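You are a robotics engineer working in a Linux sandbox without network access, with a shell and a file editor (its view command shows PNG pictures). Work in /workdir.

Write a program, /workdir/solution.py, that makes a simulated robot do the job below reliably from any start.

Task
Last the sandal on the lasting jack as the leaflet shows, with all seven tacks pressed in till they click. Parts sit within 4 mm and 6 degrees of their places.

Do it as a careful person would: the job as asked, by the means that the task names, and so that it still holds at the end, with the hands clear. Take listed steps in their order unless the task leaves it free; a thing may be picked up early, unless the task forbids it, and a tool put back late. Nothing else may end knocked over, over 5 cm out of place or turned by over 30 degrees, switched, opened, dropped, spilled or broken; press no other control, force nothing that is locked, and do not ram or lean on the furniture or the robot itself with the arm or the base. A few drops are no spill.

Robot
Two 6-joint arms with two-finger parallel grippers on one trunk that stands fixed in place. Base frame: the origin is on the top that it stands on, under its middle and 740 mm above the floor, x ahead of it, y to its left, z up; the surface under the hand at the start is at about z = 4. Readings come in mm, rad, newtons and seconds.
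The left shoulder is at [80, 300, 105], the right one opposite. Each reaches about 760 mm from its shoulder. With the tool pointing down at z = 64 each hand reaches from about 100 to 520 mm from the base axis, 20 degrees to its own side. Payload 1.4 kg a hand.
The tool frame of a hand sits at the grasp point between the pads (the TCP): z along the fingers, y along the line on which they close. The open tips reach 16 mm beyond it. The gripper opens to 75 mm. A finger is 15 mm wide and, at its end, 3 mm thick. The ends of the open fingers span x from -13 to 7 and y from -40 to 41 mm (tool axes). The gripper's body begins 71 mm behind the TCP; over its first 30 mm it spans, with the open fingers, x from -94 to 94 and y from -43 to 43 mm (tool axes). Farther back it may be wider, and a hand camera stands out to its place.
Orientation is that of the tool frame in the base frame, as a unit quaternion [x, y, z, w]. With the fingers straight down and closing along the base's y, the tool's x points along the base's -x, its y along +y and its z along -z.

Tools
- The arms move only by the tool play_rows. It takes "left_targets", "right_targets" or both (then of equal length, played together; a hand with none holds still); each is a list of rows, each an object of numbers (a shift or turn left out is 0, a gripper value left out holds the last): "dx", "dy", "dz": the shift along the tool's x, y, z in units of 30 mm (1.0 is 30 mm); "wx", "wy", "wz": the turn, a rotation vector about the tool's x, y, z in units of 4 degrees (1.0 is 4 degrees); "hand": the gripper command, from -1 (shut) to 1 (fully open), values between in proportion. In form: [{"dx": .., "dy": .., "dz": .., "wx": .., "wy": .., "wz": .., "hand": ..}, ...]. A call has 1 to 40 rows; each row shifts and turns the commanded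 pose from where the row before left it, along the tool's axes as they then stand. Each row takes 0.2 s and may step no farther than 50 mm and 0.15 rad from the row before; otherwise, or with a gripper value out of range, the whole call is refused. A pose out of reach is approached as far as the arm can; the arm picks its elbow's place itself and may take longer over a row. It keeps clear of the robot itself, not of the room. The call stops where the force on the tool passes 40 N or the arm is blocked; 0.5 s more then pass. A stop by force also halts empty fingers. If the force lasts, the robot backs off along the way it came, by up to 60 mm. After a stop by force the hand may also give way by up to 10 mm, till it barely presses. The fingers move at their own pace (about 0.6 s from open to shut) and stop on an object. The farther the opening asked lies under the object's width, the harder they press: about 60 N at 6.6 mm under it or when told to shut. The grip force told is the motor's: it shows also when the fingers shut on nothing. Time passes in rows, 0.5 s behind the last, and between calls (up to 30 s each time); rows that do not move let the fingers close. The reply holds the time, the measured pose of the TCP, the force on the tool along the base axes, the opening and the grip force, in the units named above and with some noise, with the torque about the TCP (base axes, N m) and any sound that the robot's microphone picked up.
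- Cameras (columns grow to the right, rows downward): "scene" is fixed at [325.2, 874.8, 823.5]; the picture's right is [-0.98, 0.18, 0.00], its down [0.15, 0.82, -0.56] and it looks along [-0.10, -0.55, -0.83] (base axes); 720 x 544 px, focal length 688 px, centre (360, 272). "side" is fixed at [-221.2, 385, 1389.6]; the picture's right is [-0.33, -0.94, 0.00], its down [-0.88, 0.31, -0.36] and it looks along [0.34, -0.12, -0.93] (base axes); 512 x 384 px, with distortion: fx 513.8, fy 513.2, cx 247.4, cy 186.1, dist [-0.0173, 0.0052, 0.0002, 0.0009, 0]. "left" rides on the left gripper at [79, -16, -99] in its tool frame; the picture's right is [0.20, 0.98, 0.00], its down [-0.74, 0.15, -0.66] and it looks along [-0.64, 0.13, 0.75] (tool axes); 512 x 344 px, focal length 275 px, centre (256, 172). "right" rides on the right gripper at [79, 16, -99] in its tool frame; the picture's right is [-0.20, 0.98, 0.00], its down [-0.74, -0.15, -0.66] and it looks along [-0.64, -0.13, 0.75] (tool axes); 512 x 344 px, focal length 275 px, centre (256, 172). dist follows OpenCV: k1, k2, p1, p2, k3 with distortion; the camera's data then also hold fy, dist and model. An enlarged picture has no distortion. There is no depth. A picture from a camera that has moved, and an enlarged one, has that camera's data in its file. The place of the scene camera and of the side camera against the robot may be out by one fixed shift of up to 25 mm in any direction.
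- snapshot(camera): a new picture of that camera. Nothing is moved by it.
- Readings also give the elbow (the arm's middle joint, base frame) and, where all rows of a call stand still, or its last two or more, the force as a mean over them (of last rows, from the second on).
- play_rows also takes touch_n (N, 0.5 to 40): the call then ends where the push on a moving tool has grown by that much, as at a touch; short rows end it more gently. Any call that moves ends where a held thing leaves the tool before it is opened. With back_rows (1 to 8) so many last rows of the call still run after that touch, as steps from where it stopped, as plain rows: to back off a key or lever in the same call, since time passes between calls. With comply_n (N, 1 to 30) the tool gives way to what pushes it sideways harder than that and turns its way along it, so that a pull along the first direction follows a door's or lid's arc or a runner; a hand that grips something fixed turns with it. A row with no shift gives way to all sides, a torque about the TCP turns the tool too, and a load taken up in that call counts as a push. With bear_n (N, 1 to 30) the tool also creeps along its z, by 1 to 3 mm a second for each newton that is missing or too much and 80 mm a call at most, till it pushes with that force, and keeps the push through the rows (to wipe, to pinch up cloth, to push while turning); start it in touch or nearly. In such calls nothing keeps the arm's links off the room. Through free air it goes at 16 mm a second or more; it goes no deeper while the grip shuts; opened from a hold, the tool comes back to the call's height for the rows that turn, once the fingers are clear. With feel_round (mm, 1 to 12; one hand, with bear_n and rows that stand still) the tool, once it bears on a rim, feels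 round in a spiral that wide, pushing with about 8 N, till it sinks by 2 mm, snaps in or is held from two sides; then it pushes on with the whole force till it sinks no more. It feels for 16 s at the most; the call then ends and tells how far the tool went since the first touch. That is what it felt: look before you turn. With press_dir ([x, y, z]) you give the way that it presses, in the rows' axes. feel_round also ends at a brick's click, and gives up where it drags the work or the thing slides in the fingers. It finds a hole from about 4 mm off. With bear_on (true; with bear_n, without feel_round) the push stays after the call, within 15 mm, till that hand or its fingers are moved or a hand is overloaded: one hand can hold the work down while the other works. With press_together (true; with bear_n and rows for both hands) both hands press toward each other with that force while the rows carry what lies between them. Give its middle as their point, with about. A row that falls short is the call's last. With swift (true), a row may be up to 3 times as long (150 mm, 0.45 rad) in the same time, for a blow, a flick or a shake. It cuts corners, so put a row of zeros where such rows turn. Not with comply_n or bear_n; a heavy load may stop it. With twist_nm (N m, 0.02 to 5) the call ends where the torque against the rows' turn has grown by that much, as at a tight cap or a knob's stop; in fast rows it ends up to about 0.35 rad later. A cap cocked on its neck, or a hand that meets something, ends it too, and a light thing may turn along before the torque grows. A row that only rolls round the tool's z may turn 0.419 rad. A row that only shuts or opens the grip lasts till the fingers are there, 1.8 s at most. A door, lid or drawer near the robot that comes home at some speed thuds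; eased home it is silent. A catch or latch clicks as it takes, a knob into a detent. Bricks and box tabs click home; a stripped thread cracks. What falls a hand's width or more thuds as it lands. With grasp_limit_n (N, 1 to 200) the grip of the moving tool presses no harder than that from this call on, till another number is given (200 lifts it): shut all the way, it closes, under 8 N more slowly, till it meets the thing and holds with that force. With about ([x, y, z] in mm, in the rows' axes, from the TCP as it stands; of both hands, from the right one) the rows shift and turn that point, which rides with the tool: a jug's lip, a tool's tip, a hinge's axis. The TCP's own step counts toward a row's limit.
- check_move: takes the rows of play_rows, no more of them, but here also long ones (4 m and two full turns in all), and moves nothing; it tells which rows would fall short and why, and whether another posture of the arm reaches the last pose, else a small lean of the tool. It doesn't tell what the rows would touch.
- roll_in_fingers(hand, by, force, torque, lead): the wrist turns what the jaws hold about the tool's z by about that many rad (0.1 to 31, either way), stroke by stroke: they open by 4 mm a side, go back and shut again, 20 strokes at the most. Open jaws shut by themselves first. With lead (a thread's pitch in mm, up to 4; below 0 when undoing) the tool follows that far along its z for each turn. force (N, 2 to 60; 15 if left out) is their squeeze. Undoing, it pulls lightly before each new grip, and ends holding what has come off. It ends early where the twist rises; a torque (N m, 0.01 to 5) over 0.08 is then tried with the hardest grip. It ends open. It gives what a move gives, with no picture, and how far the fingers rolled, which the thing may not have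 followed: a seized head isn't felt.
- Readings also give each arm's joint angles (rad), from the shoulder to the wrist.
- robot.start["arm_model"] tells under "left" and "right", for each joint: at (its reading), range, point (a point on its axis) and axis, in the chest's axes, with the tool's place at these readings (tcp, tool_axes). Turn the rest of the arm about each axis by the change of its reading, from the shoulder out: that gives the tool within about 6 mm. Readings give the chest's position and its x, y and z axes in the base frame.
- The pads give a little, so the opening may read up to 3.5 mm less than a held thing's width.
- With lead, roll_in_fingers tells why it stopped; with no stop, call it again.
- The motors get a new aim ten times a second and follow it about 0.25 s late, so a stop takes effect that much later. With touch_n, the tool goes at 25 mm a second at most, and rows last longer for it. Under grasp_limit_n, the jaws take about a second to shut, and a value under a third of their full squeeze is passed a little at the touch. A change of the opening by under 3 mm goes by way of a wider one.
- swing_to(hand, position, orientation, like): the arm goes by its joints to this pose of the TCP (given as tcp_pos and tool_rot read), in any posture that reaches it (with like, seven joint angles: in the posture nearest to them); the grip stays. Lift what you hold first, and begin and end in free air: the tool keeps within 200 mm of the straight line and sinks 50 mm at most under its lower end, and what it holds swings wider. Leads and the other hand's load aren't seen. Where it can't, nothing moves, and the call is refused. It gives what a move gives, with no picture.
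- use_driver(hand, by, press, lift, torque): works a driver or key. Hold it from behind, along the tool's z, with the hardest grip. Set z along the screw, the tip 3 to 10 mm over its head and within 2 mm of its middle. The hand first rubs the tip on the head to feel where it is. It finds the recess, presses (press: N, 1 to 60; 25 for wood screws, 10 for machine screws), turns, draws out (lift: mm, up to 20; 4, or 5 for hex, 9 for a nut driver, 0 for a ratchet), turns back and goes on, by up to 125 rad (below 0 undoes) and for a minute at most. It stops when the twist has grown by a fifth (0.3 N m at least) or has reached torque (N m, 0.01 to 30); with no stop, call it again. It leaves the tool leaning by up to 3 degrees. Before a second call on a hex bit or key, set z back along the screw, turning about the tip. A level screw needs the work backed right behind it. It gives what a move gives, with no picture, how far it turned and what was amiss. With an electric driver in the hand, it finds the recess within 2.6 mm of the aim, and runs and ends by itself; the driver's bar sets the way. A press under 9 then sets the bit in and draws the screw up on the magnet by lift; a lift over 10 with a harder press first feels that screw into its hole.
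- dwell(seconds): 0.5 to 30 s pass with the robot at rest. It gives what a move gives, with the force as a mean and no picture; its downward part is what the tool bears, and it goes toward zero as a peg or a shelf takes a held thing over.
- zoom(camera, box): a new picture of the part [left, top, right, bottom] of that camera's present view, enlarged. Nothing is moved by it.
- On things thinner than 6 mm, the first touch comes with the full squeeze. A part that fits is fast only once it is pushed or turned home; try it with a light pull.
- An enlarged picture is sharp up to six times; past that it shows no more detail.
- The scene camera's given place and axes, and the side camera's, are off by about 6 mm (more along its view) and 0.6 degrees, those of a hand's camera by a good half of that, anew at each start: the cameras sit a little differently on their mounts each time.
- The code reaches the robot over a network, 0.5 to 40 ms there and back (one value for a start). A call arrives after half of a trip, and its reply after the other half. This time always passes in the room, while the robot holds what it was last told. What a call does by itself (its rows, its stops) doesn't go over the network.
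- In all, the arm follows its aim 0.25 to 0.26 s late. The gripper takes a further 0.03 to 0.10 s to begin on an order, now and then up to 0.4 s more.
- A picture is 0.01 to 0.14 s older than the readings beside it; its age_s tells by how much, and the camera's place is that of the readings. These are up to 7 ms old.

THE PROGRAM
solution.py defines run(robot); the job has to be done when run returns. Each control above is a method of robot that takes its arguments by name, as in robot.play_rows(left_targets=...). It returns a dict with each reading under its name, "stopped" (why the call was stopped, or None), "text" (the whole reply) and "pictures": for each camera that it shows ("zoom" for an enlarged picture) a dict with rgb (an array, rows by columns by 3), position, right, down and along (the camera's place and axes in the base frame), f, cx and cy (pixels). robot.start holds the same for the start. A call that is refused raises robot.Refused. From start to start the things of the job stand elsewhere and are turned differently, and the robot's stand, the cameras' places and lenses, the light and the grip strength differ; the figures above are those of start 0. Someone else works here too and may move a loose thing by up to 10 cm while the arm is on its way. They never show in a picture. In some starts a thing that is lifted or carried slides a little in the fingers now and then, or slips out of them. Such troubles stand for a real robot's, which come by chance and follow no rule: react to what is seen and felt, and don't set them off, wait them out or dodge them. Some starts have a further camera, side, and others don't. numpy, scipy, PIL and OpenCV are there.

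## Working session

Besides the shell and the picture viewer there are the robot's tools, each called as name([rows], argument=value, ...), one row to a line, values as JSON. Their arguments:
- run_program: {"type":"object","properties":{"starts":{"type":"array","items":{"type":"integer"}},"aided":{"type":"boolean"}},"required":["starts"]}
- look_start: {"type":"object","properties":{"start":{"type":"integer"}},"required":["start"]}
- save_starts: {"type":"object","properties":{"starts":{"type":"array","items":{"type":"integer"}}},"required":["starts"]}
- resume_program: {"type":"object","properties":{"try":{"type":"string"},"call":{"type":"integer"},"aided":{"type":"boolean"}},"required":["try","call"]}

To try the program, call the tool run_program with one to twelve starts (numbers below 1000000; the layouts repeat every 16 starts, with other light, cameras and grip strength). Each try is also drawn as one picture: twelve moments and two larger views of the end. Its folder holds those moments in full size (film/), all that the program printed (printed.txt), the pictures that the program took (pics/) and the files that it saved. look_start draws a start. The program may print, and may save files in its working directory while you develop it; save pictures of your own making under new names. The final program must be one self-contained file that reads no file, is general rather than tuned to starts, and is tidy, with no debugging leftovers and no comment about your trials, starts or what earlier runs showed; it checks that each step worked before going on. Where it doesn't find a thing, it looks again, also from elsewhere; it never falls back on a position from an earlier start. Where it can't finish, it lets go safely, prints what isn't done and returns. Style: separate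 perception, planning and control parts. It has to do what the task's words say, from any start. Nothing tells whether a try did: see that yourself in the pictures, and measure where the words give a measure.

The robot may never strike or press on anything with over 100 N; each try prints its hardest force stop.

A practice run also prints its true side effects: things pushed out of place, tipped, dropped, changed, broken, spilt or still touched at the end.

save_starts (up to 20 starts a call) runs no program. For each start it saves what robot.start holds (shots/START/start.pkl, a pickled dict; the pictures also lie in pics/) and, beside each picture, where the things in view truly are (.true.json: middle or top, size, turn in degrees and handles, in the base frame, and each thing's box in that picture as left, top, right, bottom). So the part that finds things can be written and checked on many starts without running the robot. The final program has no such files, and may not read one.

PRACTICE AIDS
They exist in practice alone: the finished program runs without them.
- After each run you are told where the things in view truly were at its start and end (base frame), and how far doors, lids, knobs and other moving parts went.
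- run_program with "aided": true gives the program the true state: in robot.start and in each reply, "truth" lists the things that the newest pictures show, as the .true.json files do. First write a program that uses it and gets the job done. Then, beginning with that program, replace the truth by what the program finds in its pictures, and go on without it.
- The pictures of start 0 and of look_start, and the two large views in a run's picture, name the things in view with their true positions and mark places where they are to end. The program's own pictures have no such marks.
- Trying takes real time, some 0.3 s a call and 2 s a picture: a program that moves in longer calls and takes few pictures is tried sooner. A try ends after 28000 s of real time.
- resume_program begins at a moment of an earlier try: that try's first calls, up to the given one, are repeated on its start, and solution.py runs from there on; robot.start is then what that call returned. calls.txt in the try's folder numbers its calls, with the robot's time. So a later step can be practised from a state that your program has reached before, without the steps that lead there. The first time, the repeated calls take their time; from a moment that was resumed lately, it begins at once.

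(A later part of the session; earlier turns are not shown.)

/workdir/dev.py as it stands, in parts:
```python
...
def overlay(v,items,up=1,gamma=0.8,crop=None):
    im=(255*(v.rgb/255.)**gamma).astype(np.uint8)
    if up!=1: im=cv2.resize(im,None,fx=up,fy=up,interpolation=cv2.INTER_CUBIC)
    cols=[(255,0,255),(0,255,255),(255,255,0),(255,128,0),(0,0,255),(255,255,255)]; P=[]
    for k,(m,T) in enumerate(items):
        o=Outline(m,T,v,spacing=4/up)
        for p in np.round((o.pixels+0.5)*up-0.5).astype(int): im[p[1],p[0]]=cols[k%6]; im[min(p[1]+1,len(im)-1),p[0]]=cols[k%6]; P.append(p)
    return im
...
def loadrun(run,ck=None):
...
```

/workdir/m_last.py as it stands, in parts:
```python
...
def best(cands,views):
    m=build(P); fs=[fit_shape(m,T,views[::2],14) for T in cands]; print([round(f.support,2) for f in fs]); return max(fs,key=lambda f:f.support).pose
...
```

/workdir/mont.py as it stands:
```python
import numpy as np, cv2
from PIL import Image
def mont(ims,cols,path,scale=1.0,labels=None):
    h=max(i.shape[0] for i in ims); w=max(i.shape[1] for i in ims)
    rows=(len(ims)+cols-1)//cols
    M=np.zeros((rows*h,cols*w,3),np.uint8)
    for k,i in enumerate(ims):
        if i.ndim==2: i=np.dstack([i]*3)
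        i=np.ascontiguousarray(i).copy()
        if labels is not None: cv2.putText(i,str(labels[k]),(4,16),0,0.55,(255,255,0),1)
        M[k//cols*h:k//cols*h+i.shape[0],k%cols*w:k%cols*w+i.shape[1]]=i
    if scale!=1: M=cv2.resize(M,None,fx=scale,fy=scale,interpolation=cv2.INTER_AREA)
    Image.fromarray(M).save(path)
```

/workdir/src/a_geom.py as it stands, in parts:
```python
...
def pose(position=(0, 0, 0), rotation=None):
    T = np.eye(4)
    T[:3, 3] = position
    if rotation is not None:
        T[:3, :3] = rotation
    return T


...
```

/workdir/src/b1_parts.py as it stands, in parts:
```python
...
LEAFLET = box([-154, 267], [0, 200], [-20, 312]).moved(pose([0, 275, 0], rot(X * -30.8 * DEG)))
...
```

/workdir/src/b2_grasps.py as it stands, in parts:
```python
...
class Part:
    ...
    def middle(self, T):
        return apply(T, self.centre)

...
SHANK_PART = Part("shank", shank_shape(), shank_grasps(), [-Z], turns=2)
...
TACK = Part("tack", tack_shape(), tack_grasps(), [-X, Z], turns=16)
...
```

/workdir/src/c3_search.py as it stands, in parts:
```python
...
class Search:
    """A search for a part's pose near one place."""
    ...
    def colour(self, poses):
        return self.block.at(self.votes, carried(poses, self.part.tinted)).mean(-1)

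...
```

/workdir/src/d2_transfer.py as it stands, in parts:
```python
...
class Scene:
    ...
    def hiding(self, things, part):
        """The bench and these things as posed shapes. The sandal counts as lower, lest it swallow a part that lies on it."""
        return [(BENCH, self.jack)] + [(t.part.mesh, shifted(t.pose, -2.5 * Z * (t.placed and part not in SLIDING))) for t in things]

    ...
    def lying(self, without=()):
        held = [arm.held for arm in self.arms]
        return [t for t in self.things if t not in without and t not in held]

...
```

View /workdir/runs/058_start136/film.png

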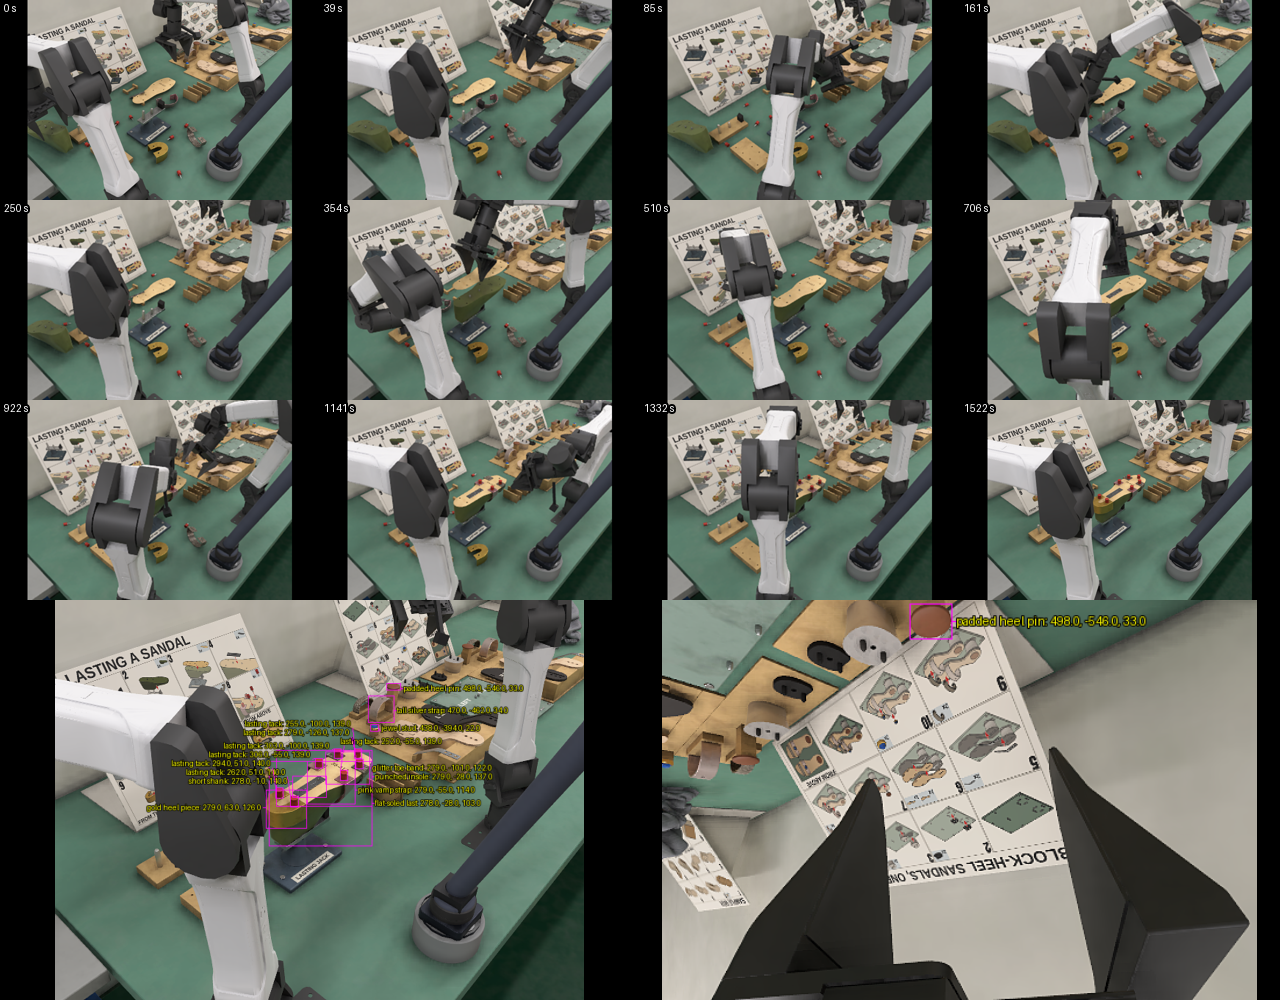

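```bash
cd /workdir && grep -n -A14 "def convincing" solution.py; grep -n "^SURE" solution.py; ls -la runs/056_start104 runs/056_start104/ck | head -30; ls runs/056_start104/o | head -20; cat ov; cat dev.py | head -60
```

```text
1276:def convincing(part, fit, doubt=0.0):
1277-    """Whether a search has found the part. The curved outlines of the straps and the heel piece are seldom matched by chance."""
1278-    return fit.merit > doubt + (0.58 if part in SLIDING and fit.support > 0.71 else 0.68)
1279-
1280-
1281-def distinct(part, poses, count):
1282-    chosen = []
1283-    for T in poses:
1284-        if len(chosen) < count and all(gap(T, other @ turn)[1] > 0.3 for other in chosen for turn in part.turns):
1285-            chosen.append(T)
1286-    return chosen
1287-
1288-
1289-def shade(part, T, view, rival=None):
1290-    """How far one picture shows a part's colour (1) rather than the bench's or a rival's (-1) where the part should be."""
1077:SURE = 0.8      # the merit of a fit that needs no further look
runs/056_start104:
total 21860
drwxr-xr-x   4 agent agent     4096 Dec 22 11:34 .
drwxr-xr-x 168 agent agent     4096 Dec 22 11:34 ..
-rw-r--r--   1 agent agent    20189 Jan  1  1970 calls.txt
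drwxr-xr-x   2 agent agent     4096 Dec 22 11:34 ck
-rw-r--r--   1 agent agent  1461845 Jan  1  1970 film.png
-rw-r--r--   1 agent agent    69543 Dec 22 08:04 log.txt
drwxr-xr-x   2 agent agent    12288 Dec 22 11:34 o
-rw-r--r--   1 agent agent        5 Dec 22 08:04 printed.txt
-rw-r--r--   1 agent agent   615580 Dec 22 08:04 servo.pkl
-rw-r--r--   1 agent agent   193780 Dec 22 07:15 solution.py
-rw-r--r--   1 agent agent 19987060 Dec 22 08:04 views.pkl

runs/056_start104/ck:
total 1608
drwxr-xr-x 2 agent agent  4096 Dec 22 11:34 .
drwxr-xr-x 4 agent agent  4096 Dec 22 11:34 ..
-rw-r--r-- 1 agent agent 13379 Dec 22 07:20 0061.pkl
-rw-r--r-- 1 agent agent 15082 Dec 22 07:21 0090.pkl
-rw-r--r-- 1 agent agent 16362 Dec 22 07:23 0126.pkl
-rw-r--r-- 1 agent agent 17263 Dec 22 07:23 0137.pkl
-rw-r--r-- 1 agent agent 18544 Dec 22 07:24 0159.pkl
-rw-r--r-- 1 agent agent 22544 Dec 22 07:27 0212.pkl
-rw-r--r-- 1 agent agent 23185 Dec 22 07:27 0223.pkl
-rw-r--r-- 1 agent agent 24464 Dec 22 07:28 0245.pkl
-rw-r--r-- 1 agent agent 26745 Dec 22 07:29 0276.pkl
-rw-r--r-- 1 agent agent 27034 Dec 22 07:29 0282.pkl
-rw-r--r-- 1 agent agent 28825 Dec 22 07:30 0306.pkl
-rw-r--r-- 1 agent agent 30106 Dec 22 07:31 0329.pkl
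0064_refit.jpg
0066_refit.jpg
0072_inhand.jpg
0080_refit.jpg
0083_refit.jpg
0085_refit.jpg
0093_refit.jpg
0095_refit.jpg
0103_inhand.jpg
0111_refit.jpg
0113_refit.jpg
0115_refit.jpg
0119_inhand.jpg
0126_refit.jpg
0129_refit.jpg
0131_refit.jpg
0137_inhand.jpg
0140_m.jpg
0142_m.jpg
0143_m.jpg
#!/usr/bin/env python
import sys,glob,cv2,numpy as np
d=sorted(glob.glob('/workdir/runs/%s*'%(sys.argv[1] if sys.argv[1]!='-' else '[0-9]')))[-1]
if '_start' not in sys.argv[1] or True:
    ex=[x for x in glob.glob('/workdir/runs/'+sys.argv[1])]; d=ex[0] if ex else d
fs=[f for p in sys.argv[2:] for f in sorted(glob.glob(d+'/o/'+(p.zfill(4) if p.isdigit() else p)+'*'))][-9:]
print([f.split('/')[-1][:-4] for f in fs])
ims=[cv2.putText(cv2.imread(f),f.split('/')[-1][:-4],(3,14),0,0.5,(0,255,255),1) for f in fs]
cols=min(len(ims),3 if len(ims)!=4 else 2); h,w=ims[0].shape[:2]; o=np.zeros((-(-len(ims)//cols)*h,cols*w,3),np.uint8)
for k,i in enumerate(ims): o[k//cols*h:k//cols*h+h,k%cols*w:k%cols*w+w]=i
if cols==3 and len(ims)>3: o=cv2.resize(o,None,fx=.85,fy=.85,interpolation=cv2.INTER_AREA)
cv2.imwrite('/tmp/a.png',o)
import pickle,sys,time,os
import numpy as np
from mont import mont
import glob
_src=''.join(open(f).read() for f in sorted(glob.glob('/workdir/src/*.py'))); open('/tmp/all_%d.py'%os.getuid(),'w').write(_src); exec(compile(_src,'/tmp/all_%d.py'%os.getuid(),'exec'))
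np.set_printoptions(suppress=True,precision=2,linewidth=170)
def load(run):
    D=pickle.load(open(f'/workdir/runs/{run}/log.pkl','rb')); M=pickle.load(open('/workdir/exp/masks.pkl','rb'))
    C={h:Calibration(Kinematics(D['model'][h],np.array([0,0,105.])),M[h+'C']) for h in('left','right')}
    for h in C: C[h].values=D['cal'][h]
    V={}
    for l in D['log']:
        v=View(l['pic'],C[l['arm']],l['head'],l['opening'],stand=tuple(l['q'])); v.arm=l['arm']; v.other=l.get('other'); V.setdefault(l['tag'],[]).append(v)
    return V,C
def ortho(v,T,xr,yr,sc=4,step=10,gamma=0.7):
    """plane z=0 of frame T; x to the right, y up"""
    xs=np.arange(xr[0],xr[1],1/sc); ys=np.arange(yr[1],yr[0],-1/sc)
    G=np.stack(list(np.meshgrid(xs,ys))+[np.zeros((len(ys),len(xs)))],-1)
    p=v.project(apply(T,G)).astype(np.float32)
    im=cv2.remap(v.rgb,p[...,0],p[...,1],cv2.INTER_CUBIC); im=(255*(im/255.)**gamma).astype(np.uint8)
    o=im.copy()
    for x in range(int(np.ceil(xr[0]/step))*step,int(xr[1])+1,step):
        u=int(round((x-xr[0])*sc)); cv2.line(o,(u,0),(u,len(ys)),(255,255,0) if x==0 else (255,255,255),1)
        if x%(2*step)==0: cv2.putText(im,str(x),(u+1,len(ys)-3),0,0.35,(255,255,0),1); cv2.putText(o,str(x),(u+1,len(ys)-3),0,0.35,(255,255,0),1)
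    for y in range(int(np.ceil(yr[0]/step))*step,int(yr[1])+1,step):
        u=int(round((yr[1]-y)*sc)); cv2.line(o,(0,u),(len(xs),u),(255,255,0) if y==0 else (255,255,255),1)
        if y%(2*step)==0: cv2.putText(im,str(y),(1,u-2),0,0.35,(255,255,0),1); cv2.putText(o,str(y),(1,u-2),0,0.35,(255,255,0),1)
    return cv2.addWeighted(im,0.7,o,0.3,0)
def plane(o,x,y): return pose(o,np.column_stack([x,y,np.cross(x,y)]))

def overlay(v,items,up=1,gamma=0.8,crop=None):
    im=(255*(v.rgb/255.)**gamma).astype(np.uint8)
    if up!=1: im=cv2.resize(im,None,fx=up,fy=up,interpolation=cv2.INTER_CUBIC)
    cols=[(255,0,255),(0,255,255),(255,255,0),(255,128,0),(0,0,255),(255,255,255)]; P=[]
    for k,(m,T) in enumerate(items):
        o=Outline(m,T,v,spacing=4/up)
        for p in np.round((o.pixels+0.5)*up-0.5).astype(int): im[p[1],p[0]]=cols[k%6]; im[min(p[1]+1,len(im)-1),p[0]]=cols[k%6]; P.append(p)
    return im
def tri(views,pix):
    return nearest_point(np.array([v.pose[:3,3] for v in views]),np.array([v.rays(p) for v,p in zip(views,pix)]))
def shapefit(build,P,scenes,levels=(4,3,2,1.3,0.9,0.6,0.45),psig=3.0,sig=None,posesig=(5,5,5,.1,.1,.1),keep=None,slip=(0.5,0.1),reg=None,verbose=True,spacing=4,minpx=2.0):
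    """scenes: list of [T, views, (builder override)]; P dict of params (arrays ok). returns P, poses, slips"""
    keys=list(P); shp={k:np.shape(P[k]) for k in keys}
    x=np.concatenate([np.ravel(P[k]).astype(float) for k in keys]); x0=x.copy()
    ps=np.concatenate([np.full(np.size(P[k]),1.0)*np.ravel((sig or {}).get(k,psig)) for k in keys])
    def un(x):
        o={};i=0
        for k in keys:
            n=int(np.prod(shp[k])); o[k]=x[i:i+n].reshape(shp[k]) if shp[k] else x[i]; i+=n
        return o
    Ts=[s[0].copy() for s in scenes]; T0=[t.copy() for t in Ts]
    VV=[(si,v) for si,s in enumerate(scenes) for v in s[1]]
    st=list(dict.fromkeys((si,v.stand) for si,v in VV)); slips=np.zeros((len(st),6))
    n=len(x); N=n+6*len(Ts)+6*len(st)
    for level in levels:
        found=[]; xs=x.copy(); memo={}
        for si,v in VV:
            ar=getattr(v,'args',())
            if ar not in memo: m0=build(un(x),*ar); memo[ar]=m0,np.array([(build(un(x+0.01*np.eye(n)[i]),*ar).points-m0.points)/0.01 for i in range(n)])
            m0,D=memo[ar]
```

```bash
cd /workdir && cat src/c3_*.py
```

```text
# ======================================================================
# Perception: finding things by their colour and their edges
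# ======================================================================

HUES = {    # the logarithms of red and of blue over green, less those of the bench; then their spreads
    None: (0, 0, 0.06, 0.05), JACK_PART: (0.16, 0.21, 0.05, 0.05), LAST: (0.2, -0.33, 0.06, 0.11),
    INSOLE_PART: (0.4, -0.15, 0.08, 0.07), SHANK_PART: (0.24, 0.12, 0.05, 0.05), BAND: (0.35, 0.04, 0.05, 0.05),
    HEEL: (0.42, -0.52, 0.12, 0.18), TACK: (1.2, 0.02, 0.4, 0.14),
    VAMP: [(0.44, 0.09, 0.15, 0.06), (0.66, -0.05, 0.055, 0.07)]}       # where it mirrors the insole, it looks orange
GREY_PARTS = {SHANK_PART, VAMP, BAND}
SURE = 0.8      # the merit of a fit that needs no further look


@functools.lru_cache(4)
def hues(view):
    light = np.log(cv2.GaussianBlur(view.rgb.astype(np.float32), (0, 0), 0.6) + 4)
    return light[..., [0, 2]] - light[..., 1:2]


def bench_hue(views):
    """The commonest green in one camera's pictures."""
    samples = np.concatenate([hues(v)[::3, ::3][~hand_mask(v)[::3, ::3]] for v in views])
    counts, reds, blues = np.histogram2d(*samples.T, bins=60, range=((-0.7, -0.1), (-0.5, 0.1)))
    r, b = np.unravel_index(ndimage.gaussian_filter(counts, 2).argmax(), counts.shape)
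    return np.median(samples[np.abs(samples - [reds[r], blues[b]]).max(1) < 0.06], 0)


@functools.lru_cache(90)
def likeness(view, part):
    """For each pixel, how like a part's colour it is (0 to 1); None stands for the bench."""
    shown = hues(view) - np.float32(view.calibration.bench_hue)
    off = np.min([(((shown - hue[:2]) / hue[2:]) ** 2).sum(2) for hue in np.float32(HUES[part]).reshape(-1, 4)], 0)
    return 1 / (1 + (off / 2.5) ** 2)


@functools.lru_cache(64)
def open_sight(view):
    """The pixels that look down past the hand."""
    pixels = np.stack(np.meshgrid(*map(np.arange, view.size)), -1)
    return (view.rays(pixels)[..., 2] < -0.25) & ~hand_mask(view, 2.0)


@functools.lru_cache(600)
def packed_cover(view, mesh, packed_pose):
    cover = silhouette(view, mesh, np.reshape(packed_pose, (4, 4)))
    return np.packbits(cv2.dilate(cover.astype(np.uint8), np.ones((7, 7))), 1)


def sight_past(view, ignored):
    """The pixels in open sight that none of these posed shapes covers."""
    sight = open_sight(view)
    for mesh, T in ignored:
        sight = sight & (np.unpackbits(packed_cover(view, mesh, tuple(T.flat)), 1, sight.shape[1]) == 0)
    return sight


class Block:
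    """A grid of points in space, along the axes of a frame."""

    def __init__(self, frame, low, high, cell):
        self.frame = frame @ pose(low) @ np.diag(np.r_[np.broadcast_to(cell, 3), 1])
        self.shape, self.cell = np.ceil((np.array(high) - low) / cell).astype(int) + 1, np.min(cell)

    def spread(self, view, image):
        """A picture's values at the points (z, y, x)."""
        lens = np.array([[view.f, 0, view.centre[0]], [0, view.f, view.centre[1]], [0, 0, 1]])
        P = lens @ (inv(view.pose) @ self.frame)[:3]
        return np.array([cv2.warpPerspective(image, np.c_[P[:, :2], P[:, 3] + z * P[:, 2]], self.shape[:2].tolist(),
                                             flags=cv2.INTER_LINEAR | cv2.WARP_INVERSE_MAP) for z in range(self.shape[2])])

    def votes(self, views, part, ignored):
        """How far the pictures agree that each point has a part's colour (1), another's (-0.25) or the bench's (-1)."""
        total = 0
        for view in views:
            vote = 1.25 * likeness(view, part) - 0.25 - 0.75 * likeness(view, None)
            total = total + self.spread(view, cv2.merge([vote, np.ones_like(vote)]) * sight_past(view, ignored)[..., None])
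        return total[..., 0] / (total[..., 1] + 0.5)

    def at(self, values, points):
        index = np.clip(apply(np.linalg.inv(self.frame), points) + 0.5, 0, self.shape - 1).astype(int)
        return values[index[..., 2], index[..., 1], index[..., 0]]

    def points(self):
        return apply(self.frame, np.moveaxis(np.indices(self.shape[::-1])[::-1], 0, -1))


def blobs(part, views, ignored, block, count):
    """The places where the pictures agree best on a spot of a part's colour and about its size."""
    size = {TACK: 3, SHANK_PART: 6, VAMP: 18, BAND: 10, HEEL: 12}.get(part, 22) / block.cell
    votes, points = np.maximum(block.votes(views, part, ignored), 0), block.points()
    score = np.array([cv2.GaussianBlur(v, (0, 0), size) - 0.8 * cv2.GaussianBlur(v, (0, 0), 3 * size) for v in votes])
    places = []
    while len(places) < count and score.max() > 0.02:
        places.append(points[np.unravel_index(score.argmax(), score.shape)])
        score[:, np.linalg.norm(points[0, ..., :2] - places[-1][:2], axis=-1) < max(0.8 * part.radius, 16)] = 0
    return places


def best_views(views, middle, radius, count):
    """Those views that show most of a place, and largest."""
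    def merit(view):
        pixels = view.project(middle + compass(8) * radius * 0.6)
        column, row = np.round(pixels[view.inside(pixels, 2)]).astype(int).T
        away = view.pose[:3, 3] - middle
        return open_sight(view)[row, column].sum() ** 2 * away[2] / (away @ away) * math.sqrt(view.f)

    return [view for view in sorted(views, key=merit, reverse=True)[:count] if merit(view) > 0]


def edge_field(view, pixels):
    """The edges of a picture, spread over about so many pixels; each as a number whose angle is twice its direction."""
    return spread_edges(view, 2 ** (round(2 * math.log2(max(pixels, 1.0))) / 2))


@functools.lru_cache(20)
def spread_edges(view, level):
    blur = max(level / 3, 0.7)
    image = tones(view, blur)
    gx, gy = (cv2.Sobel(image, cv2.CV_32F, *order, scale=max(blur, 1.0) ** 0.7 / 8) for order in ((1, 0), (0, 1)))
    xx, xy, yy = ((a * b).sum(2) for a, b in ((gx, gx), (gx, gy), (gy, gy)))
    weight = ~hand_mask(view) / (xx + yy + 2.5 ** 2)
    field = cv2.GaussianBlur(cv2.merge([(xx - yy) * weight, 2 * xy * weight]), (0, 0), 0.6 * level)
    return np.pad(field, ((1, 1), (1, 1), (0, 0))).view(np.complex64)[..., 0]


def edge_scores(mesh, T, middle, shifts, view, tolerance):
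    """How well a shape's outline lies on a picture's edges after each of these shifts."""
    scale = view.f / np.linalg.norm(middle - view.pose[:3, 3])
    outline = Outline(mesh, T, view, spacing=max(2.0, 1.2 * tolerance * scale), own_hand=True)
    field = edge_field(view, tolerance * scale)
    moved = (view.project(middle + shifts) - view.project(middle))[:, None] + outline.pixels
    column, row = np.moveaxis(np.clip(moved + 1.5, 0, view.size + 1).astype(int), -1, 0)
    normals = (outline.normals[:, 0] - 1j * outline.normals[:, 1]) ** 2
    return (field[row, column] @ normals).real / (outline.possible + 12)


class Search:
    """A search for a part's pose near one place."""

    def __init__(self, part, middle, views, ignored=(), blockers=()):
        self.part, self.middle, self.blockers = part, middle, blockers
        self.views = best_views(views, middle, part.radius, 7)
        self.spread, self.step = max(0.45 * part.radius, 8.4), max(part.radius / 15, 1.2)
        reach = part.radius + self.spread
        self.block = Block(pose(), (middle - reach).clip([-1e4, -1e4, -2]), middle + reach, 0.8 * self.step)
        self.votes = self.block.votes(self.views, part, ignored) if self.views else None

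    def colour(self, poses):
        return self.block.at(self.votes, carried(poses, self.part.tinted)).mean(-1)

    def resting(self):
        """Likely poses among those in which the part lies still on something level."""
        part, found = self.part, []
        steps = np.arange(-self.spread, self.spread + 0.1, self.step)
        for rest in part.rests:
            level = max(self.middle[2] - part.middle(rest)[2], 0)
            heights = [0] if part is JACK_PART else np.unique(np.r_[0, np.maximum(level + self.step * np.arange(-3, 4, 1.5), 0)])
            shifts = np.stack(np.meshgrid(steps, steps, heights), -1).reshape(-1, 3)
            count = 1 if part is TACK and abs(rest[2, 2]) > 0.9 else int(2.6 * part.radius / self.step)
            for yaw in np.arange(count // (2 if part is SHANK_PART else 1)) * 2 * math.pi / count:
                T = pose(rotation=rot(Z * yaw)) @ rest
                T = shifted(T, (self.middle - apply(T, part.tinted.mean(0))) * [1, 1, 0])
                colours = self.colour(shifted(T, shifts)) + 0.03 * (shifts[:, 2] == 0)
                best = np.argsort(-colours)[:40]
                found.append((colours[best[0]], T, shifts[best], colours[best]))
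        poses = []
        for _, T, shifts, colours in sorted(found, key=lambda item: -item[0])[:36]:
            edges = np.mean([edge_scores(part.mesh, T, part.middle(T), shifts, v, self.step) for v in self.views[:3]], 0)
            poses.append(((colours + 3 * edges).max(), shifted(T, shifts[(colours + 3 * edges).argmax()])))
        return [T for _, T in sorted(poses, key=lambda item: -item[0])]

    def tumbled(self):
        """Likely poses among all, for a part that leans on something."""
        part, rng, count = self.part, np.random.default_rng(0), 2500
        poses = shifted(np.eye(4), self.middle + rng.normal(0, self.spread / 2, (count, 3)))
        poses[:, :3, :3] = Rotation.random(count, random_state=rng).as_matrix()
        to_middle = pose(-part.centre)
        scores = self.colour(poses @ to_middle)
        for size in np.geomspace(0.3, 0.03, 60):
            tried = shifted(poses, rng.normal(0, 0.6 * size * part.radius, (len(poses), 3)))
            tried[:, :3, :3] = Rotation.from_rotvec(rng.normal(0, size, (len(poses), 3))).as_matrix() @ poses[:, :3, :3]
            tried[:, 2, 3] -= np.minimum(carried(tried @ to_middle, part.corners)[..., 2].min(1), 0)
            new = self.colour(tried @ to_middle)
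            poses[new > scores], scores = tried[new > scores], np.maximum(new, scores)
            order = np.argsort(-scores)[:max(int(len(poses) * 0.955), 150)]
            poses, scores = poses[order], scores[order]
        if part in (INSOLE_PART, SHANK_PART):
            poses[poses[:, 2, 2] < 0] @= pose(rotation=rot(X * math.pi))
        return list(poses @ to_middle)

    def fitted(self, T, sigma, rarity=0.0):
        fit = fit_shape(self.part.mesh, T, self.views[:5], 2 * self.step, sigma, self.blockers, samples=160)
        rarity += 0.07 * (self.part is TACK and T[2, 2] < -0.9)
        least = 0.15 if fit.support > 0.92 and self.part is not TACK else -1       # shiny parts may mirror the bench
        fit.merit = fit.support + 0.5 * np.clip(self.colour(fit.pose), least, 0.7) - 0.25 - 0.3 * max(1.6 - fit.seen, 0) - rarity
        return fit

    def best(self, expected=()):
        """The best fit; its merit is near 1 where both the edges and the colour are right."""
        if not self.views:
            return Fit(np.eye(4))
        starts = list(expected) + distinct(self.part, self.resting(), 14 if self.part is TACK else 6)
        fits = [self.fitted(T, (10, 10, 3, 0.02, 0.02, 0.3)) for T in starts]
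        if max(fit.merit for fit in fits) < 0.9 and self.part not in (TACK, JACK_PART):
            starts = [max(fits, key=lambda fit: fit.merit).pose] + distinct(self.part, self.tumbled(), 8)
            fits += [self.fitted(T, (10, 10, 10, 0.3, 0.3, 0.3), 0.04) for T in starts]
        return max(fits, key=lambda fit: fit.merit)


def convincing(part, fit, doubt=0.0):
    """Whether a search has found the part. The curved outlines of the straps and the heel piece are seldom matched by chance."""
    return fit.merit > doubt + (0.58 if part in SLIDING and fit.support > 0.71 else 0.68)


def distinct(part, poses, count):
    chosen = []
    for T in poses:
        if len(chosen) < count and all(gap(T, other @ turn)[1] > 0.3 for other in chosen for turn in part.turns):
            chosen.append(T)
    return chosen


def shade(part, T, view, rival=None):
    """How far one picture shows a part's colour (1) rather than the bench's or a rival's (-1) where the part should be."""
    points = apply(T, part.tinted)
    pixels = view.project(points)
    column, row = np.round(pixels[view.inside(pixels)]).astype(int).T
    clear = ~hand_mask(view)[row, column]
    return (likeness(view, part) - likeness(view, rival))[row, column][clear].sum() / (clear.sum() + 3)


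def spun_like(T, other):
    """A round part's pose, turned about its own axis till it is nearest to the other pose."""
    x = T[:3, :3].T @ other[:3, 0]
    return T @ pose(rotation=rot(Z * math.atan2(x[1], x[0])))


def squeezed(in_hand, planned):
    """Where shutting fingers leave a part: as planned, but for where it was in the plane of the pads."""
    change = in_hand @ inv(planned)
    return twist(np.r_[change[:3, 3] * [1, 0, 1], rotvec(change) * [0, 1, 0]]) @ planned


def find_jack(views):
    """The jack's fit, refined on all of the furniture around it."""
    block = Block(pose(), [60, -520, 8], [560, 520, 8], 4.0)
    places = blobs(JACK_PART, views, (), block, 3)
    best = max((Search(JACK_PART, place + 35 * Z, views).best() for place in places), key=lambda fit: fit.merit, default=Fit(pose()))
    loose = (20, 20, 20, 0.1, 0.1, 0.1)
    best.pose = fit_shape(BENCH, fit_shape(JACK, best.pose, views, 3, loose).pose, views, 3, loose, samples=600).pose
    return best


def work_block(jack, top, cell):
    return Block(jack, np.r_[WORK_AREA[0], 2], np.r_[WORK_AREA[1], top], cell)


def find_parts(part, views, jack, known, count, ignored, rejected, on_sole=False):
    """Fits for so many parts of one kind on the bench or the sole, apart from the known (part, pose) pairs; the best first."""
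    same = [other.middle(T) for other, T in known if other is part]
    blockers = [(JACK, jack)] + [(other.mesh, T) for other, T in known if other is LAST]
    alike = [(other.mesh, T) for other, T in known if other is part or {other, part} <= GREY_PARTS]
    block = work_block(jack, {LAST: 80, INSOLE_PART: 26}.get(part, 32), (3, 3, 13) if part is LAST else (3, 3, 5))
    block = Block(jack @ LAST_ON_JACK, (-15, -55, 3), (240, 55, 23), (3, 3, 5)) if on_sole else block
    expected = [jack @ LAST_ON_STAND] if part is LAST else []
    fits = []
    for place in blobs(part, views, ignored + alike, block, count + 3 + len(rejected)):
        if sum(fit.merit > SURE for fit in fits) < count:
            near = [T for T in expected if np.linalg.norm(part.middle(T) - place) < 0.7 * part.radius]
            fit = Search(part, place, views, ignored + alike, blockers).best(near)
            say("  found", part.name, place.round(), part.middle(fit.pose).round(), round(fit.support, 2), round(fit.merit, 2))  #D
            fit.merit -= 0.25 * sum(np.linalg.norm(part.middle(fit.pose) - middle) < part.radius for middle in rejected)
            if all(np.linalg.norm(part.middle(fit.pose) - middle) > 9 for middle in same):
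                fits.append(fit)
                same += [part.middle(fit.pose)] if fit.merit > SURE else []
    return sorted(fits, key=lambda fit: -fit.merit)[:count]


def blind_spot(views, jack, explained, visited, hunting):
    """The place that the pictures show least, and how badly (0 to 1). In a hunt, only bare bench counts as shown."""
    block = Block(jack, [-333, -235, 2], [378, 270, 2], 6.0)
    points, shown = block.points()[0], 0
    for view in views:
        sharp = np.minimum(view.f / np.linalg.norm(points - view.pose[:3, 3], axis=-1) / 0.6, 1) ** 2
        shown = shown + sharp * block.spread(view, open_sight(view) * (likeness(view, None) if hunting else np.float32(1)))[0]
    lack = np.maximum(1 - shown / (1.2 if hunting else 2.5), 0) * (cKDTree(explained[:, :2]).query(points[..., :2])[0] > 5)
    lack = cv2.GaussianBlur(lack, (0, 0), 3 if hunting else 7, borderType=cv2.BORDER_CONSTANT) + 0.02
    for place in visited:
        lack *= 1 - 0.8 * np.exp(-((points - place)[..., :2] ** 2).sum(-1) / 90 ** 2)
    return points[np.unravel_index(lack.argmax(), lack.shape)], lack.max()
```

```bash
cd /workdir && grep -n -A22 "def loadrun" dev.py; grep -n -A8 "def hiding" src/*.py; grep -n "SHANK" src/b1*.py | cut -c1-200; python - <<'E'
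from dev import *
job,V=loadrun('056_start104','0061')
print([(v.call,round(v.f)) for v in V if 38<=v.call<=47 or 188<=v.call<=196])
ims=[]
for lo,hi,m in ((40,45,[442,-83,12.]),(188,195,[441,-84,6.])):
    vs=[v for v in V if lo<=v.call<=hi][-2:]
    m=np.array(m); part=SHANK_PART
    bl=job.scene.hiding([t for t in job.scene.lying() if t.part is not TACK],part)
    S=Search(part,m,vs,[(LEAFLET,job.scene.jack)],bl); f=S.best()
    print(part.middle(f.pose),f.support,f.merit,S.colour(f.pose),f.pose[:3,:3].T)
    ims+=[overlay(v,[(part.mesh,f.pose)]) for v in vs]
cv2.imwrite('/tmp/a.png',np.vstack([np.hstack(ims[:2]),np.hstack(ims[2:])])[...,::-1])
E
```

```text
138:def loadrun(run,ck=None):
139-    d=f'/workdir/sv/{run}' if isinstance(run,int) else f'/workdir/runs/{run}'
140-    S=pickle.load(open(f'{d}/ck/{ck}.pkl' if ck else sorted(glob.glob(d+'/ck/*.pkl'))[-1],'rb'))
141-    class R: start={}
142-    g=dict(globals()); g['_STATE']={}
143-    w=open('/workdir/devwrap.py').read(); exec(w[w.index('def restore'):w.index('def run(')],g)
144-    job=g['restore'](R(),S); A={a.name:a for a in job.arms}; V=[]
145-    with open(d+'/views.pkl','rb') as f:
146-        while True:
147-            try: r=pickle.load(f)
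148-            except EOFError: break
149-            T=r['told']; pic=dict(f=r['f'],cx=r['centre'][0]+.5,cy=r['centre'][1]+.5,rgb=cv2.imdecode(np.frombuffer(r['png'],np.uint8),1),position=T[:3,3],right=T[:3,0],down=T[:3,1],along=T[:3,2])
150-            ld=r['load'] and (next(p for p in PARTS if p.name==r['load'][0]).mesh,r['load'][1])
151-            b=r.get('beside'); b=b and Hand(b[0],r.get('bstand') or (b[0],r['call']),b[1],b[2],b[3] and (next(p for p in PARTS if p.name==b[3][0]).mesh,b[3][1]))
152-            v=View(pic,A[r['arm']].calibration,r['heading'],Hand(r['arm'],r['stand'],np.eye(4),r['opening'],ld),b); v.call=r['call']; v.truth=r['truth']; V.append(v)
153-    return job,V
154-def sheet(ims,cols,path='/tmp/a.png',sc=1):
155-    h=max(i.shape[0] for i in ims); w=max(i.shape[1] for i in ims); rows=-(-len(ims)//cols); o=np.zeros((rows*h,cols*w,3),np.uint8)
156-    for k,i in enumerate(ims): o[k//cols*h:k//cols*h+i.shape[0],k%cols*w:k%cols*w+i.shape[1]]=i
157-    if sc!=1: o=cv2.resize(o,None,fx=sc,fy=sc,interpolation=cv2.INTER_AREA if sc<1 else cv2.INTER_CUBIC)
158-    cv2.imwrite(path,o[...,::-1])
src/d2_transfer.py:152:    def hiding(self, things, part):
src/d2_transfer.py-153-        """The bench and these things as posed shapes. The sandal counts as lower, lest it swallow a part that lies on it."""
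src/d2_transfer.py-154-        return [(BENCH, self.jack)] + [(t.part.mesh, shifted(t.pose, -2.5 * Z * (t.placed and part not in SLIDING))) for t in things]
src/d2_transfer.py-155-
src/d2_transfer.py-156-    def footprints(self):
src/d2_transfer.py-157-        furniture = [apply(self.jack, points) for points, _ in furniture_clouds()[:3]]
src/d2_transfer.py-158-        return np.concatenate(furniture + [self.robot[0][0]] + [t.cloud for t in self.lying()])
src/d2_transfer.py-159-
src/d2_transfer.py-160-    def lying(self, without=()):
27:INSOLE, SHEET, SHANK = 2.4, 1.8, 1.5        # thicknesses
55:    return joined([box([-32, 32], [-8, 8], [-SHANK, 0]), box([-13.8, 13.8], [-1.6, 1.6], [0, 0.7]),
56:                   hole_rims(holes, 0, 2.55), hole_rims(holes, -SHANK, 2.55, -Z)])
[(38, 275), (41, 275), (43, 596), (45, 675), (47, 275), (188, 275), (191, 275), (193, 600), (195, 675)]
[442.15 -83.87  11.78] 0.6740343273456315 0.5776768989141206 0.38728514 [[ 0.57  0.76 -0.31]
 [-0.69  0.65  0.33]
 [ 0.45  0.02  0.89]]
[442.   -82.27  12.62] 0.430654624304358 0.3051848419519106 0.32906044 [[ 0.57  0.76 -0.31]
 [-0.73  0.64  0.23]
 [ 0.37  0.1   0.92]]
```

View /tmp/a.png

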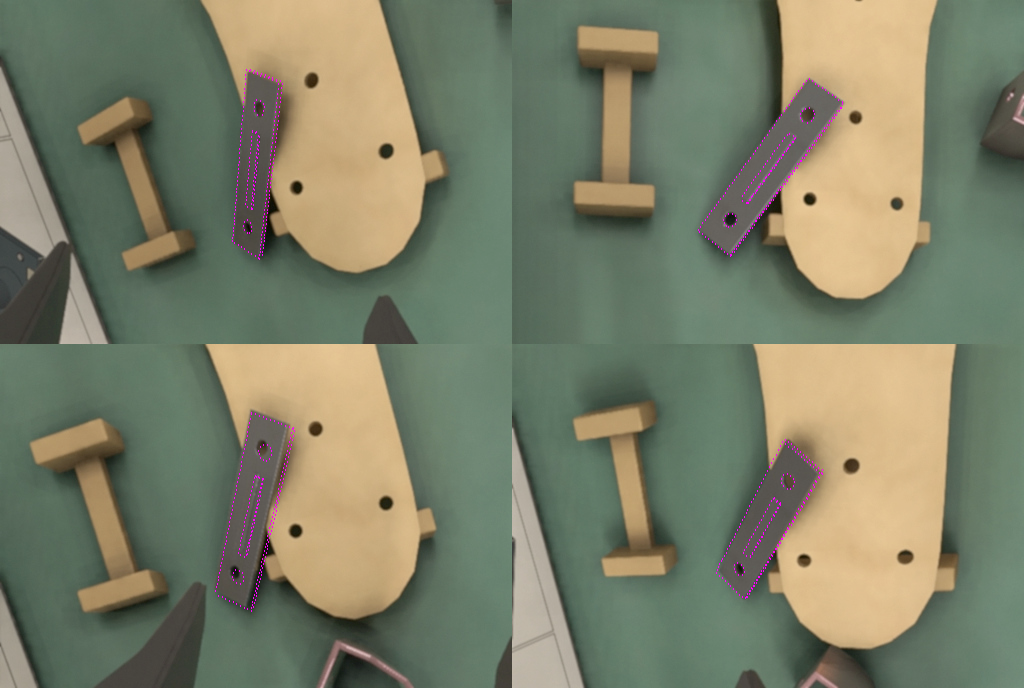

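```bash
cd /workdir && grep -n "convincing" src/*.py | cut -c1-170; sed -n 1,125p src/g_*.py; sed -n 50,58p src/b1*.py
```

```text
src/c3_search.py:212:def convincing(part, fit, doubt=0.0):
src/f_look.py:125:            if convincing(part, fit, doubt) and not self.scene.has(part, fit.pose):
src/g_hands.py:23:        if convincing(thing.part, fit) and not self.scene.has(thing.part, fit.pose, [thing]):


# ======================================================================
# Control: taking things up, changing the hold, and bringing them to their places
# ======================================================================

class Handling(Lookout):
    def refit(self, thing, views, reach):
        """Updates the pose of a thing that is not in the hand which took the pictures."""
        tilt = 0.06 if thing.leaning else 0.015
        fit = fit_shape(thing.part.mesh, thing.pose, views, reach, (8, 8, 2.5, tilt, tilt, 0.15), self.scene.blockers(thing))
        say("  refit", thing.part.name, round(fit.support, 2), round(fit.seen, 2), (thing.part.middle(fit.pose) - thing.middle).round(1), dpose(thing.pose, fit.pose))  #D
        draw("refit", views[-1], [(thing.part.mesh, fit.pose)])  #D
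        if fit.support < 0.55 or fit.seen < min(0.15, 6 / thing.part.radius) or shade(thing.part, fit.pose, views[-1]) < -0.3:
            return False
        thing.pose = fit.pose
        return True

    def seek_again(self, thing):
        """Looks for a thing around where it was."""
        self.views = []
        fit = self.examine(thing.part, thing.middle, [thing.pose], [thing])
        if convincing(thing.part, fit) and not self.scene.has(thing.part, fit.pose, [thing]):
            thing.pose = fit.pose
        else:
            self.scene.lose(thing)

    def feel_in_hand(self, arm, views, reach):
        """Updates the pose of the held thing in the fingers. Returns False if the pictures show that it is not there."""
        part, blockers = arm.held.part, self.scene.blockers(arm.held)

        def fitted(looseness, pivot=0):
            guess = turned_about(arm.in_hand, 8 * Z, Y * pivot * DEG)
            sigma = (3, 0.7, 3, *looseness * np.array([0.04, 0.12, 0.04]))
            return fit_shape(part.mesh, guess, views, reach + looseness, sigma, blockers, arm.name)

        fit, least = fitted(0.001 if part is TACK else 1), 0.5 if part is LAST else 0.4
        if part is LAST:        # it is heavy enough to turn between the pads
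            pivoted = [fitted(2.5, pivot) for pivot in range(-50, 51, 10)]
            for other in pivoted:
                other.support = (other.support - 0.03 - 0.15 * gap(other.pose, arm.in_hand)[1]) * (other.seen >= 0.12)
            fit = max([fit] + [other for other in pivoted if other.support > least], key=lambda other: other.support)
        elif fit.support < least:
            fit = fitted(2.5)
        say("  in hand", part.name, round(fit.support, 2), round(fit.seen, 2), dpose(arm.in_hand @ pose(inv(arm.in_hand)[:3, 3]), fit.pose @ pose(inv(arm.in_hand)[:3, 3])))  #D
        draw("inhand", views[-1], [(part.mesh, views[-1].hand.tool @ fit.pose)])  #D
        if fit.seen < 0.12 or fit.support < least:
            return fit.seen < 0.12
        sight = unit(part.middle(fit.pose) - arm.calibration.mount()[:3, 3]) * (part is TACK)      # too small to tell its distance
        arm.hold(arm.held, shifted(fit.pose, sight * np.dot(sight, part.middle(arm.in_hand) - part.middle(fit.pose))))
        return True

    def size_up(self, thing, work, earlier=(), nearer=False):
        """Brings the open hand over a thing, or from there nearer to it, and measures it. Returns the earlier views and the new one."""
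        arm, (back, reach) = work.arm, (16, 3) if nearer else (45, 8)
        before = thing.pose = thing.pose if nearer else work.way[-1]
        tool = shifted(thing.pose @ work.grasp.pose, -back * work.direction)
        if nearer:
            arm.move([tool])
        else:
            self.reach(arm, tool, work.opening)
        views = [*earlier, arm.look(apply(thing.pose, thing.part.corners), reach + 4)]
        if not self.refit(thing, views, reach):
            arm.back_out(14)
            if thing in self.scene.lying():
                self.seek_again(thing)
            thing.missed += [work.grasp.pose] * int(not nearer and np.linalg.norm(thing.middle - thing.part.middle(before)) < 8)
            raise Trouble(f"the {thing.part.name} is not where it was")
        if thing.part is TACK:
            thing.pose = spun_like(thing.pose, before)
        return views

    def close_on(self, thing, work, views=None):
        """Brings the open hand to a thing, by sight, and shuts it. Returns whether the fingers hold something."""
        arm, grasp = work.arm, work.grasp
        self.size_up(thing, work, views or self.size_up(thing, work), nearer=True)
        tool = thing.pose @ grasp.pose
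        touching = grasp.touching and (thing.part is not INSOLE_PART or thing.lowest < 6)
        above = shifted(tool, -2.5 * touching * work.direction)
        arm.move([above], 7, free=False)
        arm.settle(above, within=0.8, along=0.7 * work.direction, tries=4, free=False)
        if touching:
            arm.touch_down(work.direction, 2.5, 2.5 if thing.leaning or thing.lowest > 6 else 8)
        arm.grip(0, 60 if thing.part is LAST or thing.part is TACK and 5 < grasp.width < 20 else 25)
        self.views = []
        in_hand = inv(arm.pose) @ thing.pose
        say("  shut", thing.part.name, arm.opening, _STATE["reply"][arm.name + "_gripper_force"], "for", round(grasp.width, 1), dpose(tool, arm.pose))  #D
        arm.grasp = grasp
        arm.hold(thing, squeezed(in_hand, inv(grasp.pose)))
        return grasp.width - 5.5 < arm.opening < grasp.width * 1.1 + 3

    def take(self, thing, goal, waiting=()):
        """Takes a thing up, after what hinders that. It is planned anew if the robot or a close look speaks against it."""
        waiting = [*waiting, thing]
        while other := hindrance(self.scene, thing, waiting):
            self.set_aside(other, waiting)
            waiting.append(other)
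        views = best_views(self.views, thing.middle, thing.part.radius, 2 * bool(thing.missed))
        for _ in range(14):
            work = (len(thing.missed) < 4 or thing.lowest > 40) and plan_pick(self.scene, thing, goal)
            if not work:
                break
            arm, tool = work.arm, work.way[-1] @ work.grasp.pose
            self.make_way(arm)
            if arm.may_reach(tool, work.opening):
                say("PICK", thing.part.name, arm.name, "width %.1f open %.1f cost %.2f+%.2f" % (work.grasp.width, work.opening, work.cost, work.grasp.cost), tool[:3, 2])  #D
                views = self.size_up(thing, work, views[-2:])
                as_planned = np.less(gap(tool, thing.pose @ work.grasp.pose), (2.5, 0.06)).all()
                if as_planned or pick_site(self.scene, thing).work(arm, work.grasp):
                    return self.pick(thing, work, views)
        self.seek_again(thing)
        if thing in self.scene.things and thing.lowest < 40:
            self.rake(thing)
        raise Trouble(f"no hand can get at the {thing.part.name}")

    def rake(self, thing):
        """Drives a thing along the bench with the shut fingertips, to where hands have more room."""
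        work, thing.missed = plan_rake(self.scene, thing), []
        if work is None:
            return
        arm, shift, start = work.arm, work.way[0, :3, 3] - work.way[-1, :3, 3], work.way[-1] @ work.grasp.pose
        say("RAKE", thing.part.name, arm.name, thing.middle.round(), shift.round(), start[:3, 3].round(), start[:3, 2], start[:3, 1], work.cost)  #D
        self.reach(arm, shifted(start, -45 * work.direction), 0)
        arm.move([shifted(start, -10 * work.direction), shifted(start, 3 * Z)], 8, free=False)
        arm.touch_down(-Z, 3)
    return sheet + hole_rims(holes, 0, 2.1) + hole_rims(holes, -INSOLE, 2.1, -Z)


def shank_shape():
    holes = [(-22, 0), (22, 0)]
    return joined([box([-32, 32], [-8, 8], [-SHANK, 0]), box([-13.8, 13.8], [-1.6, 1.6], [0, 0.7]),
                   hole_rims(holes, 0, 2.55), hole_rims(holes, -SHANK, 2.55, -Z)])
```

```bash
cd /workdir && grep -n -A75 "^def fit_shape" src/c2*.py | cut -d- -f2- | cut -c1-160; grep -n "SHANK_PART" src/*.py | cut -c1-190; ls runs/*/views.pkl | wc -l; grep -c "examined shank" runs/05*/log.txt | awk -F: '{s+=$2} END {print s}'
```

```text
133:def fit_shapes(bodies, views, reach, blockers=(), samples=260, own_hand=False, offsets=None):
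    """Moves shapes by up to about reach (mm) till their edges lie on those of the pictures.

    The result holds for the arm as it stood in the last view; at the other stands, the arms may have been a little off.
    If offsets are given (a pose for each stand), the fit starts from them and brings them up to date.
    """
    poses, own, datum = [body.pose for body in bodies], 6 * len(bodies), views[-1].hand
    pivot = pose(apply(bodies[0].frame(views[-1]) @ poses[0], bodies[0].centre))
    holders = [body.holder for body in bodies if body.holder]
    hands = {hand.stand: hand for view in views[::-1] for hand in [view.hand] + [view.hand_of(name) for name in holders]}
    stands, slips = list(hands), np.zeros((len(hands), 6))
    looseness = [min(0.5 + gap(hand.tool, datum.tool)[0] / 200, 1) if hand.name == datum.name else 1.9 if offsets is None else 4
                 for hand in hands.values()]
    stiffness = 1 / np.outer([1e-3] + looseness[1:], [0.6] * 3 + [0.12 * DEG] * 3).ravel() ** 2
    for k, stand in enumerate(stands):
        if k and stand in (offsets or ()):
            offset = inv(pivot) @ offsets[stand] @ pivot
            slips[k] = np.r_[offset[:3, 3], rotvec(offset)]

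    def slipped(n, view):
        """The stands that bear on where a view shows a body, each with its sign."""
        holding = [(stands.index(view.hand_of(bodies[n].holder).stand), 1)] if bodies[n].holder else []
        return [(stands.index(view.stand), -1)] + holding

    def placed(n, view):
        return pivot @ twist(sum(sign * slips[k] for k, sign in slipped(n, view))) @ inv(pivot) @ bodies[n].frame(view) @ poses[n]

    floor, fits = 2.5 / max(body.scale(view) for body in bodies for view in views), [Fit(T) for T in poses]
    for level in np.geomspace(max(reach, floor), floor, int(math.log(max(reach / floor, 1)) / 0.6) + 2):
        found = []
        for n, body, view in [(n, body, view) for n, body in enumerate(bodies) for view in views if view not in body.stale]:
            others = [(other.mesh, placed(m, view)) for m, other in enumerate(bodies) if not other.holder and view not in other.stale]
            spacing = max(2.5, min(np.ptp(body.mesh.points, axis=0).max() * body.scale(view), 500) * 5 / samples)
            outline = Outline(body.mesh, placed(n, view), view, list(blockers) + others, spacing, own_hand, 0 if body.holder else level)
            if len(outline.points) > 3:
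                pixels = max(level * body.scale(view), 2.5)
                found.append((n, view, outline, pixels) + outline.profiles(view, pixels * 1.3))
        for narrow in (0.55, 0.42, 0.32):
            H, pull = np.diag(np.r_[np.zeros(own), stiffness]), np.r_[np.zeros(own), stiffness * slips.ravel()]
            tallies = [[] for _ in bodies]
            for n, view, outline, pixels, where, strength in found:
                T = placed(n, view)
                c = apply(inv(view.pose) @ T, outline.points)
                flat = c[:, :2] / c[:, 2:]
                moved = ((view.f * flat + view.centre - outline.pixels) * outline.normals).sum(1)
                miss, weight, best = pull_to_edges(where, strength, moved, narrow * pixels)
                push = view.f / c[:, 2:] * np.c_[outline.normals, -(outline.normals * flat).sum(1)] @ view.pose[:3, :3].T
                J = np.zeros((len(c), len(H)))
                J[:, 6 * n:6 * n + 6] = np.c_[push @ T[:3, :3], np.cross(outline.points, push @ T[:3, :3])]
                for k, sign in slipped(n, view):
                    J[:, own + 6 * k:own + 6 * k + 6] += sign * np.c_[push, np.cross(apply(inv(pivot) @ T, outline.points), push)]
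                weighted = J.T * weight / (narrow * pixels * 1.5) ** 2
                H, pull = H + weighted @ J, pull + weighted @ miss
                tallies[n].append((np.minimum(best * 2, 1).sum(), len(c), len(c) / outline.possible))
            for n, body in enumerate(bodies):
                stray, J = body.strays(poses[n])
                H[6 * n:6 * n + 6, 6 * n:6 * n + 6] += J.T @ J
                pull[6 * n:6 * n + 6] += J.T @ stray
            steps = -np.linalg.solve(H, pull).reshape(-1, 6)
            poses, slips = [T @ twist(step) for T, step in zip(poses, steps)], slips + steps[len(bodies):]
            fits = [Fit.summed(T, tally) for T, tally in zip(poses, tallies)]
    if offsets is not None:
        offsets.update({stand: pivot @ twist(slip) @ inv(pivot) for stand, slip in zip(stands, slips)})
    for n, fit in enumerate(fits):  #D
        fit.slips = {s: v.round(1)[:3].tolist() for s, v in zip(stands, slips)}  #D
        fit.drawn = {view: placed(n, view) for view in views}  #D
    return fits


202:def fit_shape(mesh, T, views, reach, sigma, blockers=(), holder=None, **options):
    return fit_shapes([Body(mesh, T, sigma, holder)], views, reach, blockers, **options)[0]
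src/b2_grasps.py:150:SHANK_PART = Part("shank", shank_shape(), shank_grasps(), [-Z], turns=2)
src/b2_grasps.py:156:PARTS, SLIDING = [LAST, INSOLE_PART, SHANK_PART, VAMP, BAND, HEEL, TACK], (VAMP, BAND, HEEL)
src/b2_grasps.py:158:PLACES = {LAST: pose(), INSOLE_PART: pose([0, 0, INSOLE]), SHANK_PART: pose([86, 0, INSOLE + SHANK]),
src/c3_search.py:9:    INSOLE_PART: (0.4, -0.15, 0.08, 0.07), SHANK_PART: (0.24, 0.12, 0.05, 0.05), BAND: (0.35, 0.04, 0.05, 0.05),
src/c3_search.py:12:GREY_PARTS = {SHANK_PART, VAMP, BAND}
src/c3_search.py:91:    size = {TACK: 3, SHANK_PART: 6, VAMP: 18, BAND: 10, HEEL: 12}.get(part, 22) / block.cell
src/c3_search.py:162:            for yaw in np.arange(count // (2 if part is SHANK_PART else 1)) * 2 * math.pi / count:
src/c3_search.py:189:        if part in (INSOLE_PART, SHANK_PART):
src/d2_transfer.py:75:        label = part is SHANK_PART and (np.abs(corners - LABEL.mean(0)) < np.ptp(LABEL, axis=0) / 2 + [8, 4, 8]).all()
src/d2_transfer.py:108:        tries = [(3, np.array([0.5, 0.5, 2.5, 0.02, 0.02, 0.02]), guesses[0])] * (part in (TACK, SHANK_PART))
src/d2_transfer.py:483:                                 INSOLE_PART: ((62, 13, 5.2), (16, 4, 3), pose()), SHANK_PART: ((28, 10, 0), (10, 4, 3), pose())}[part]
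src/d2_transfer.py:663:    if relay and relay[0] < 7 or thing.part in (TACK, SHANK_PART):
src/f_look.py:135:            for part in (LAST, INSOLE_PART, HEEL, BAND, VAMP, SHANK_PART, TACK):
src/g_hands.py:126:        end = shifted(arm.pose, shift + (-1 if thing.part in (SHANK_PART, INSOLE_PART) else 2.5) * Z)
118
150
```

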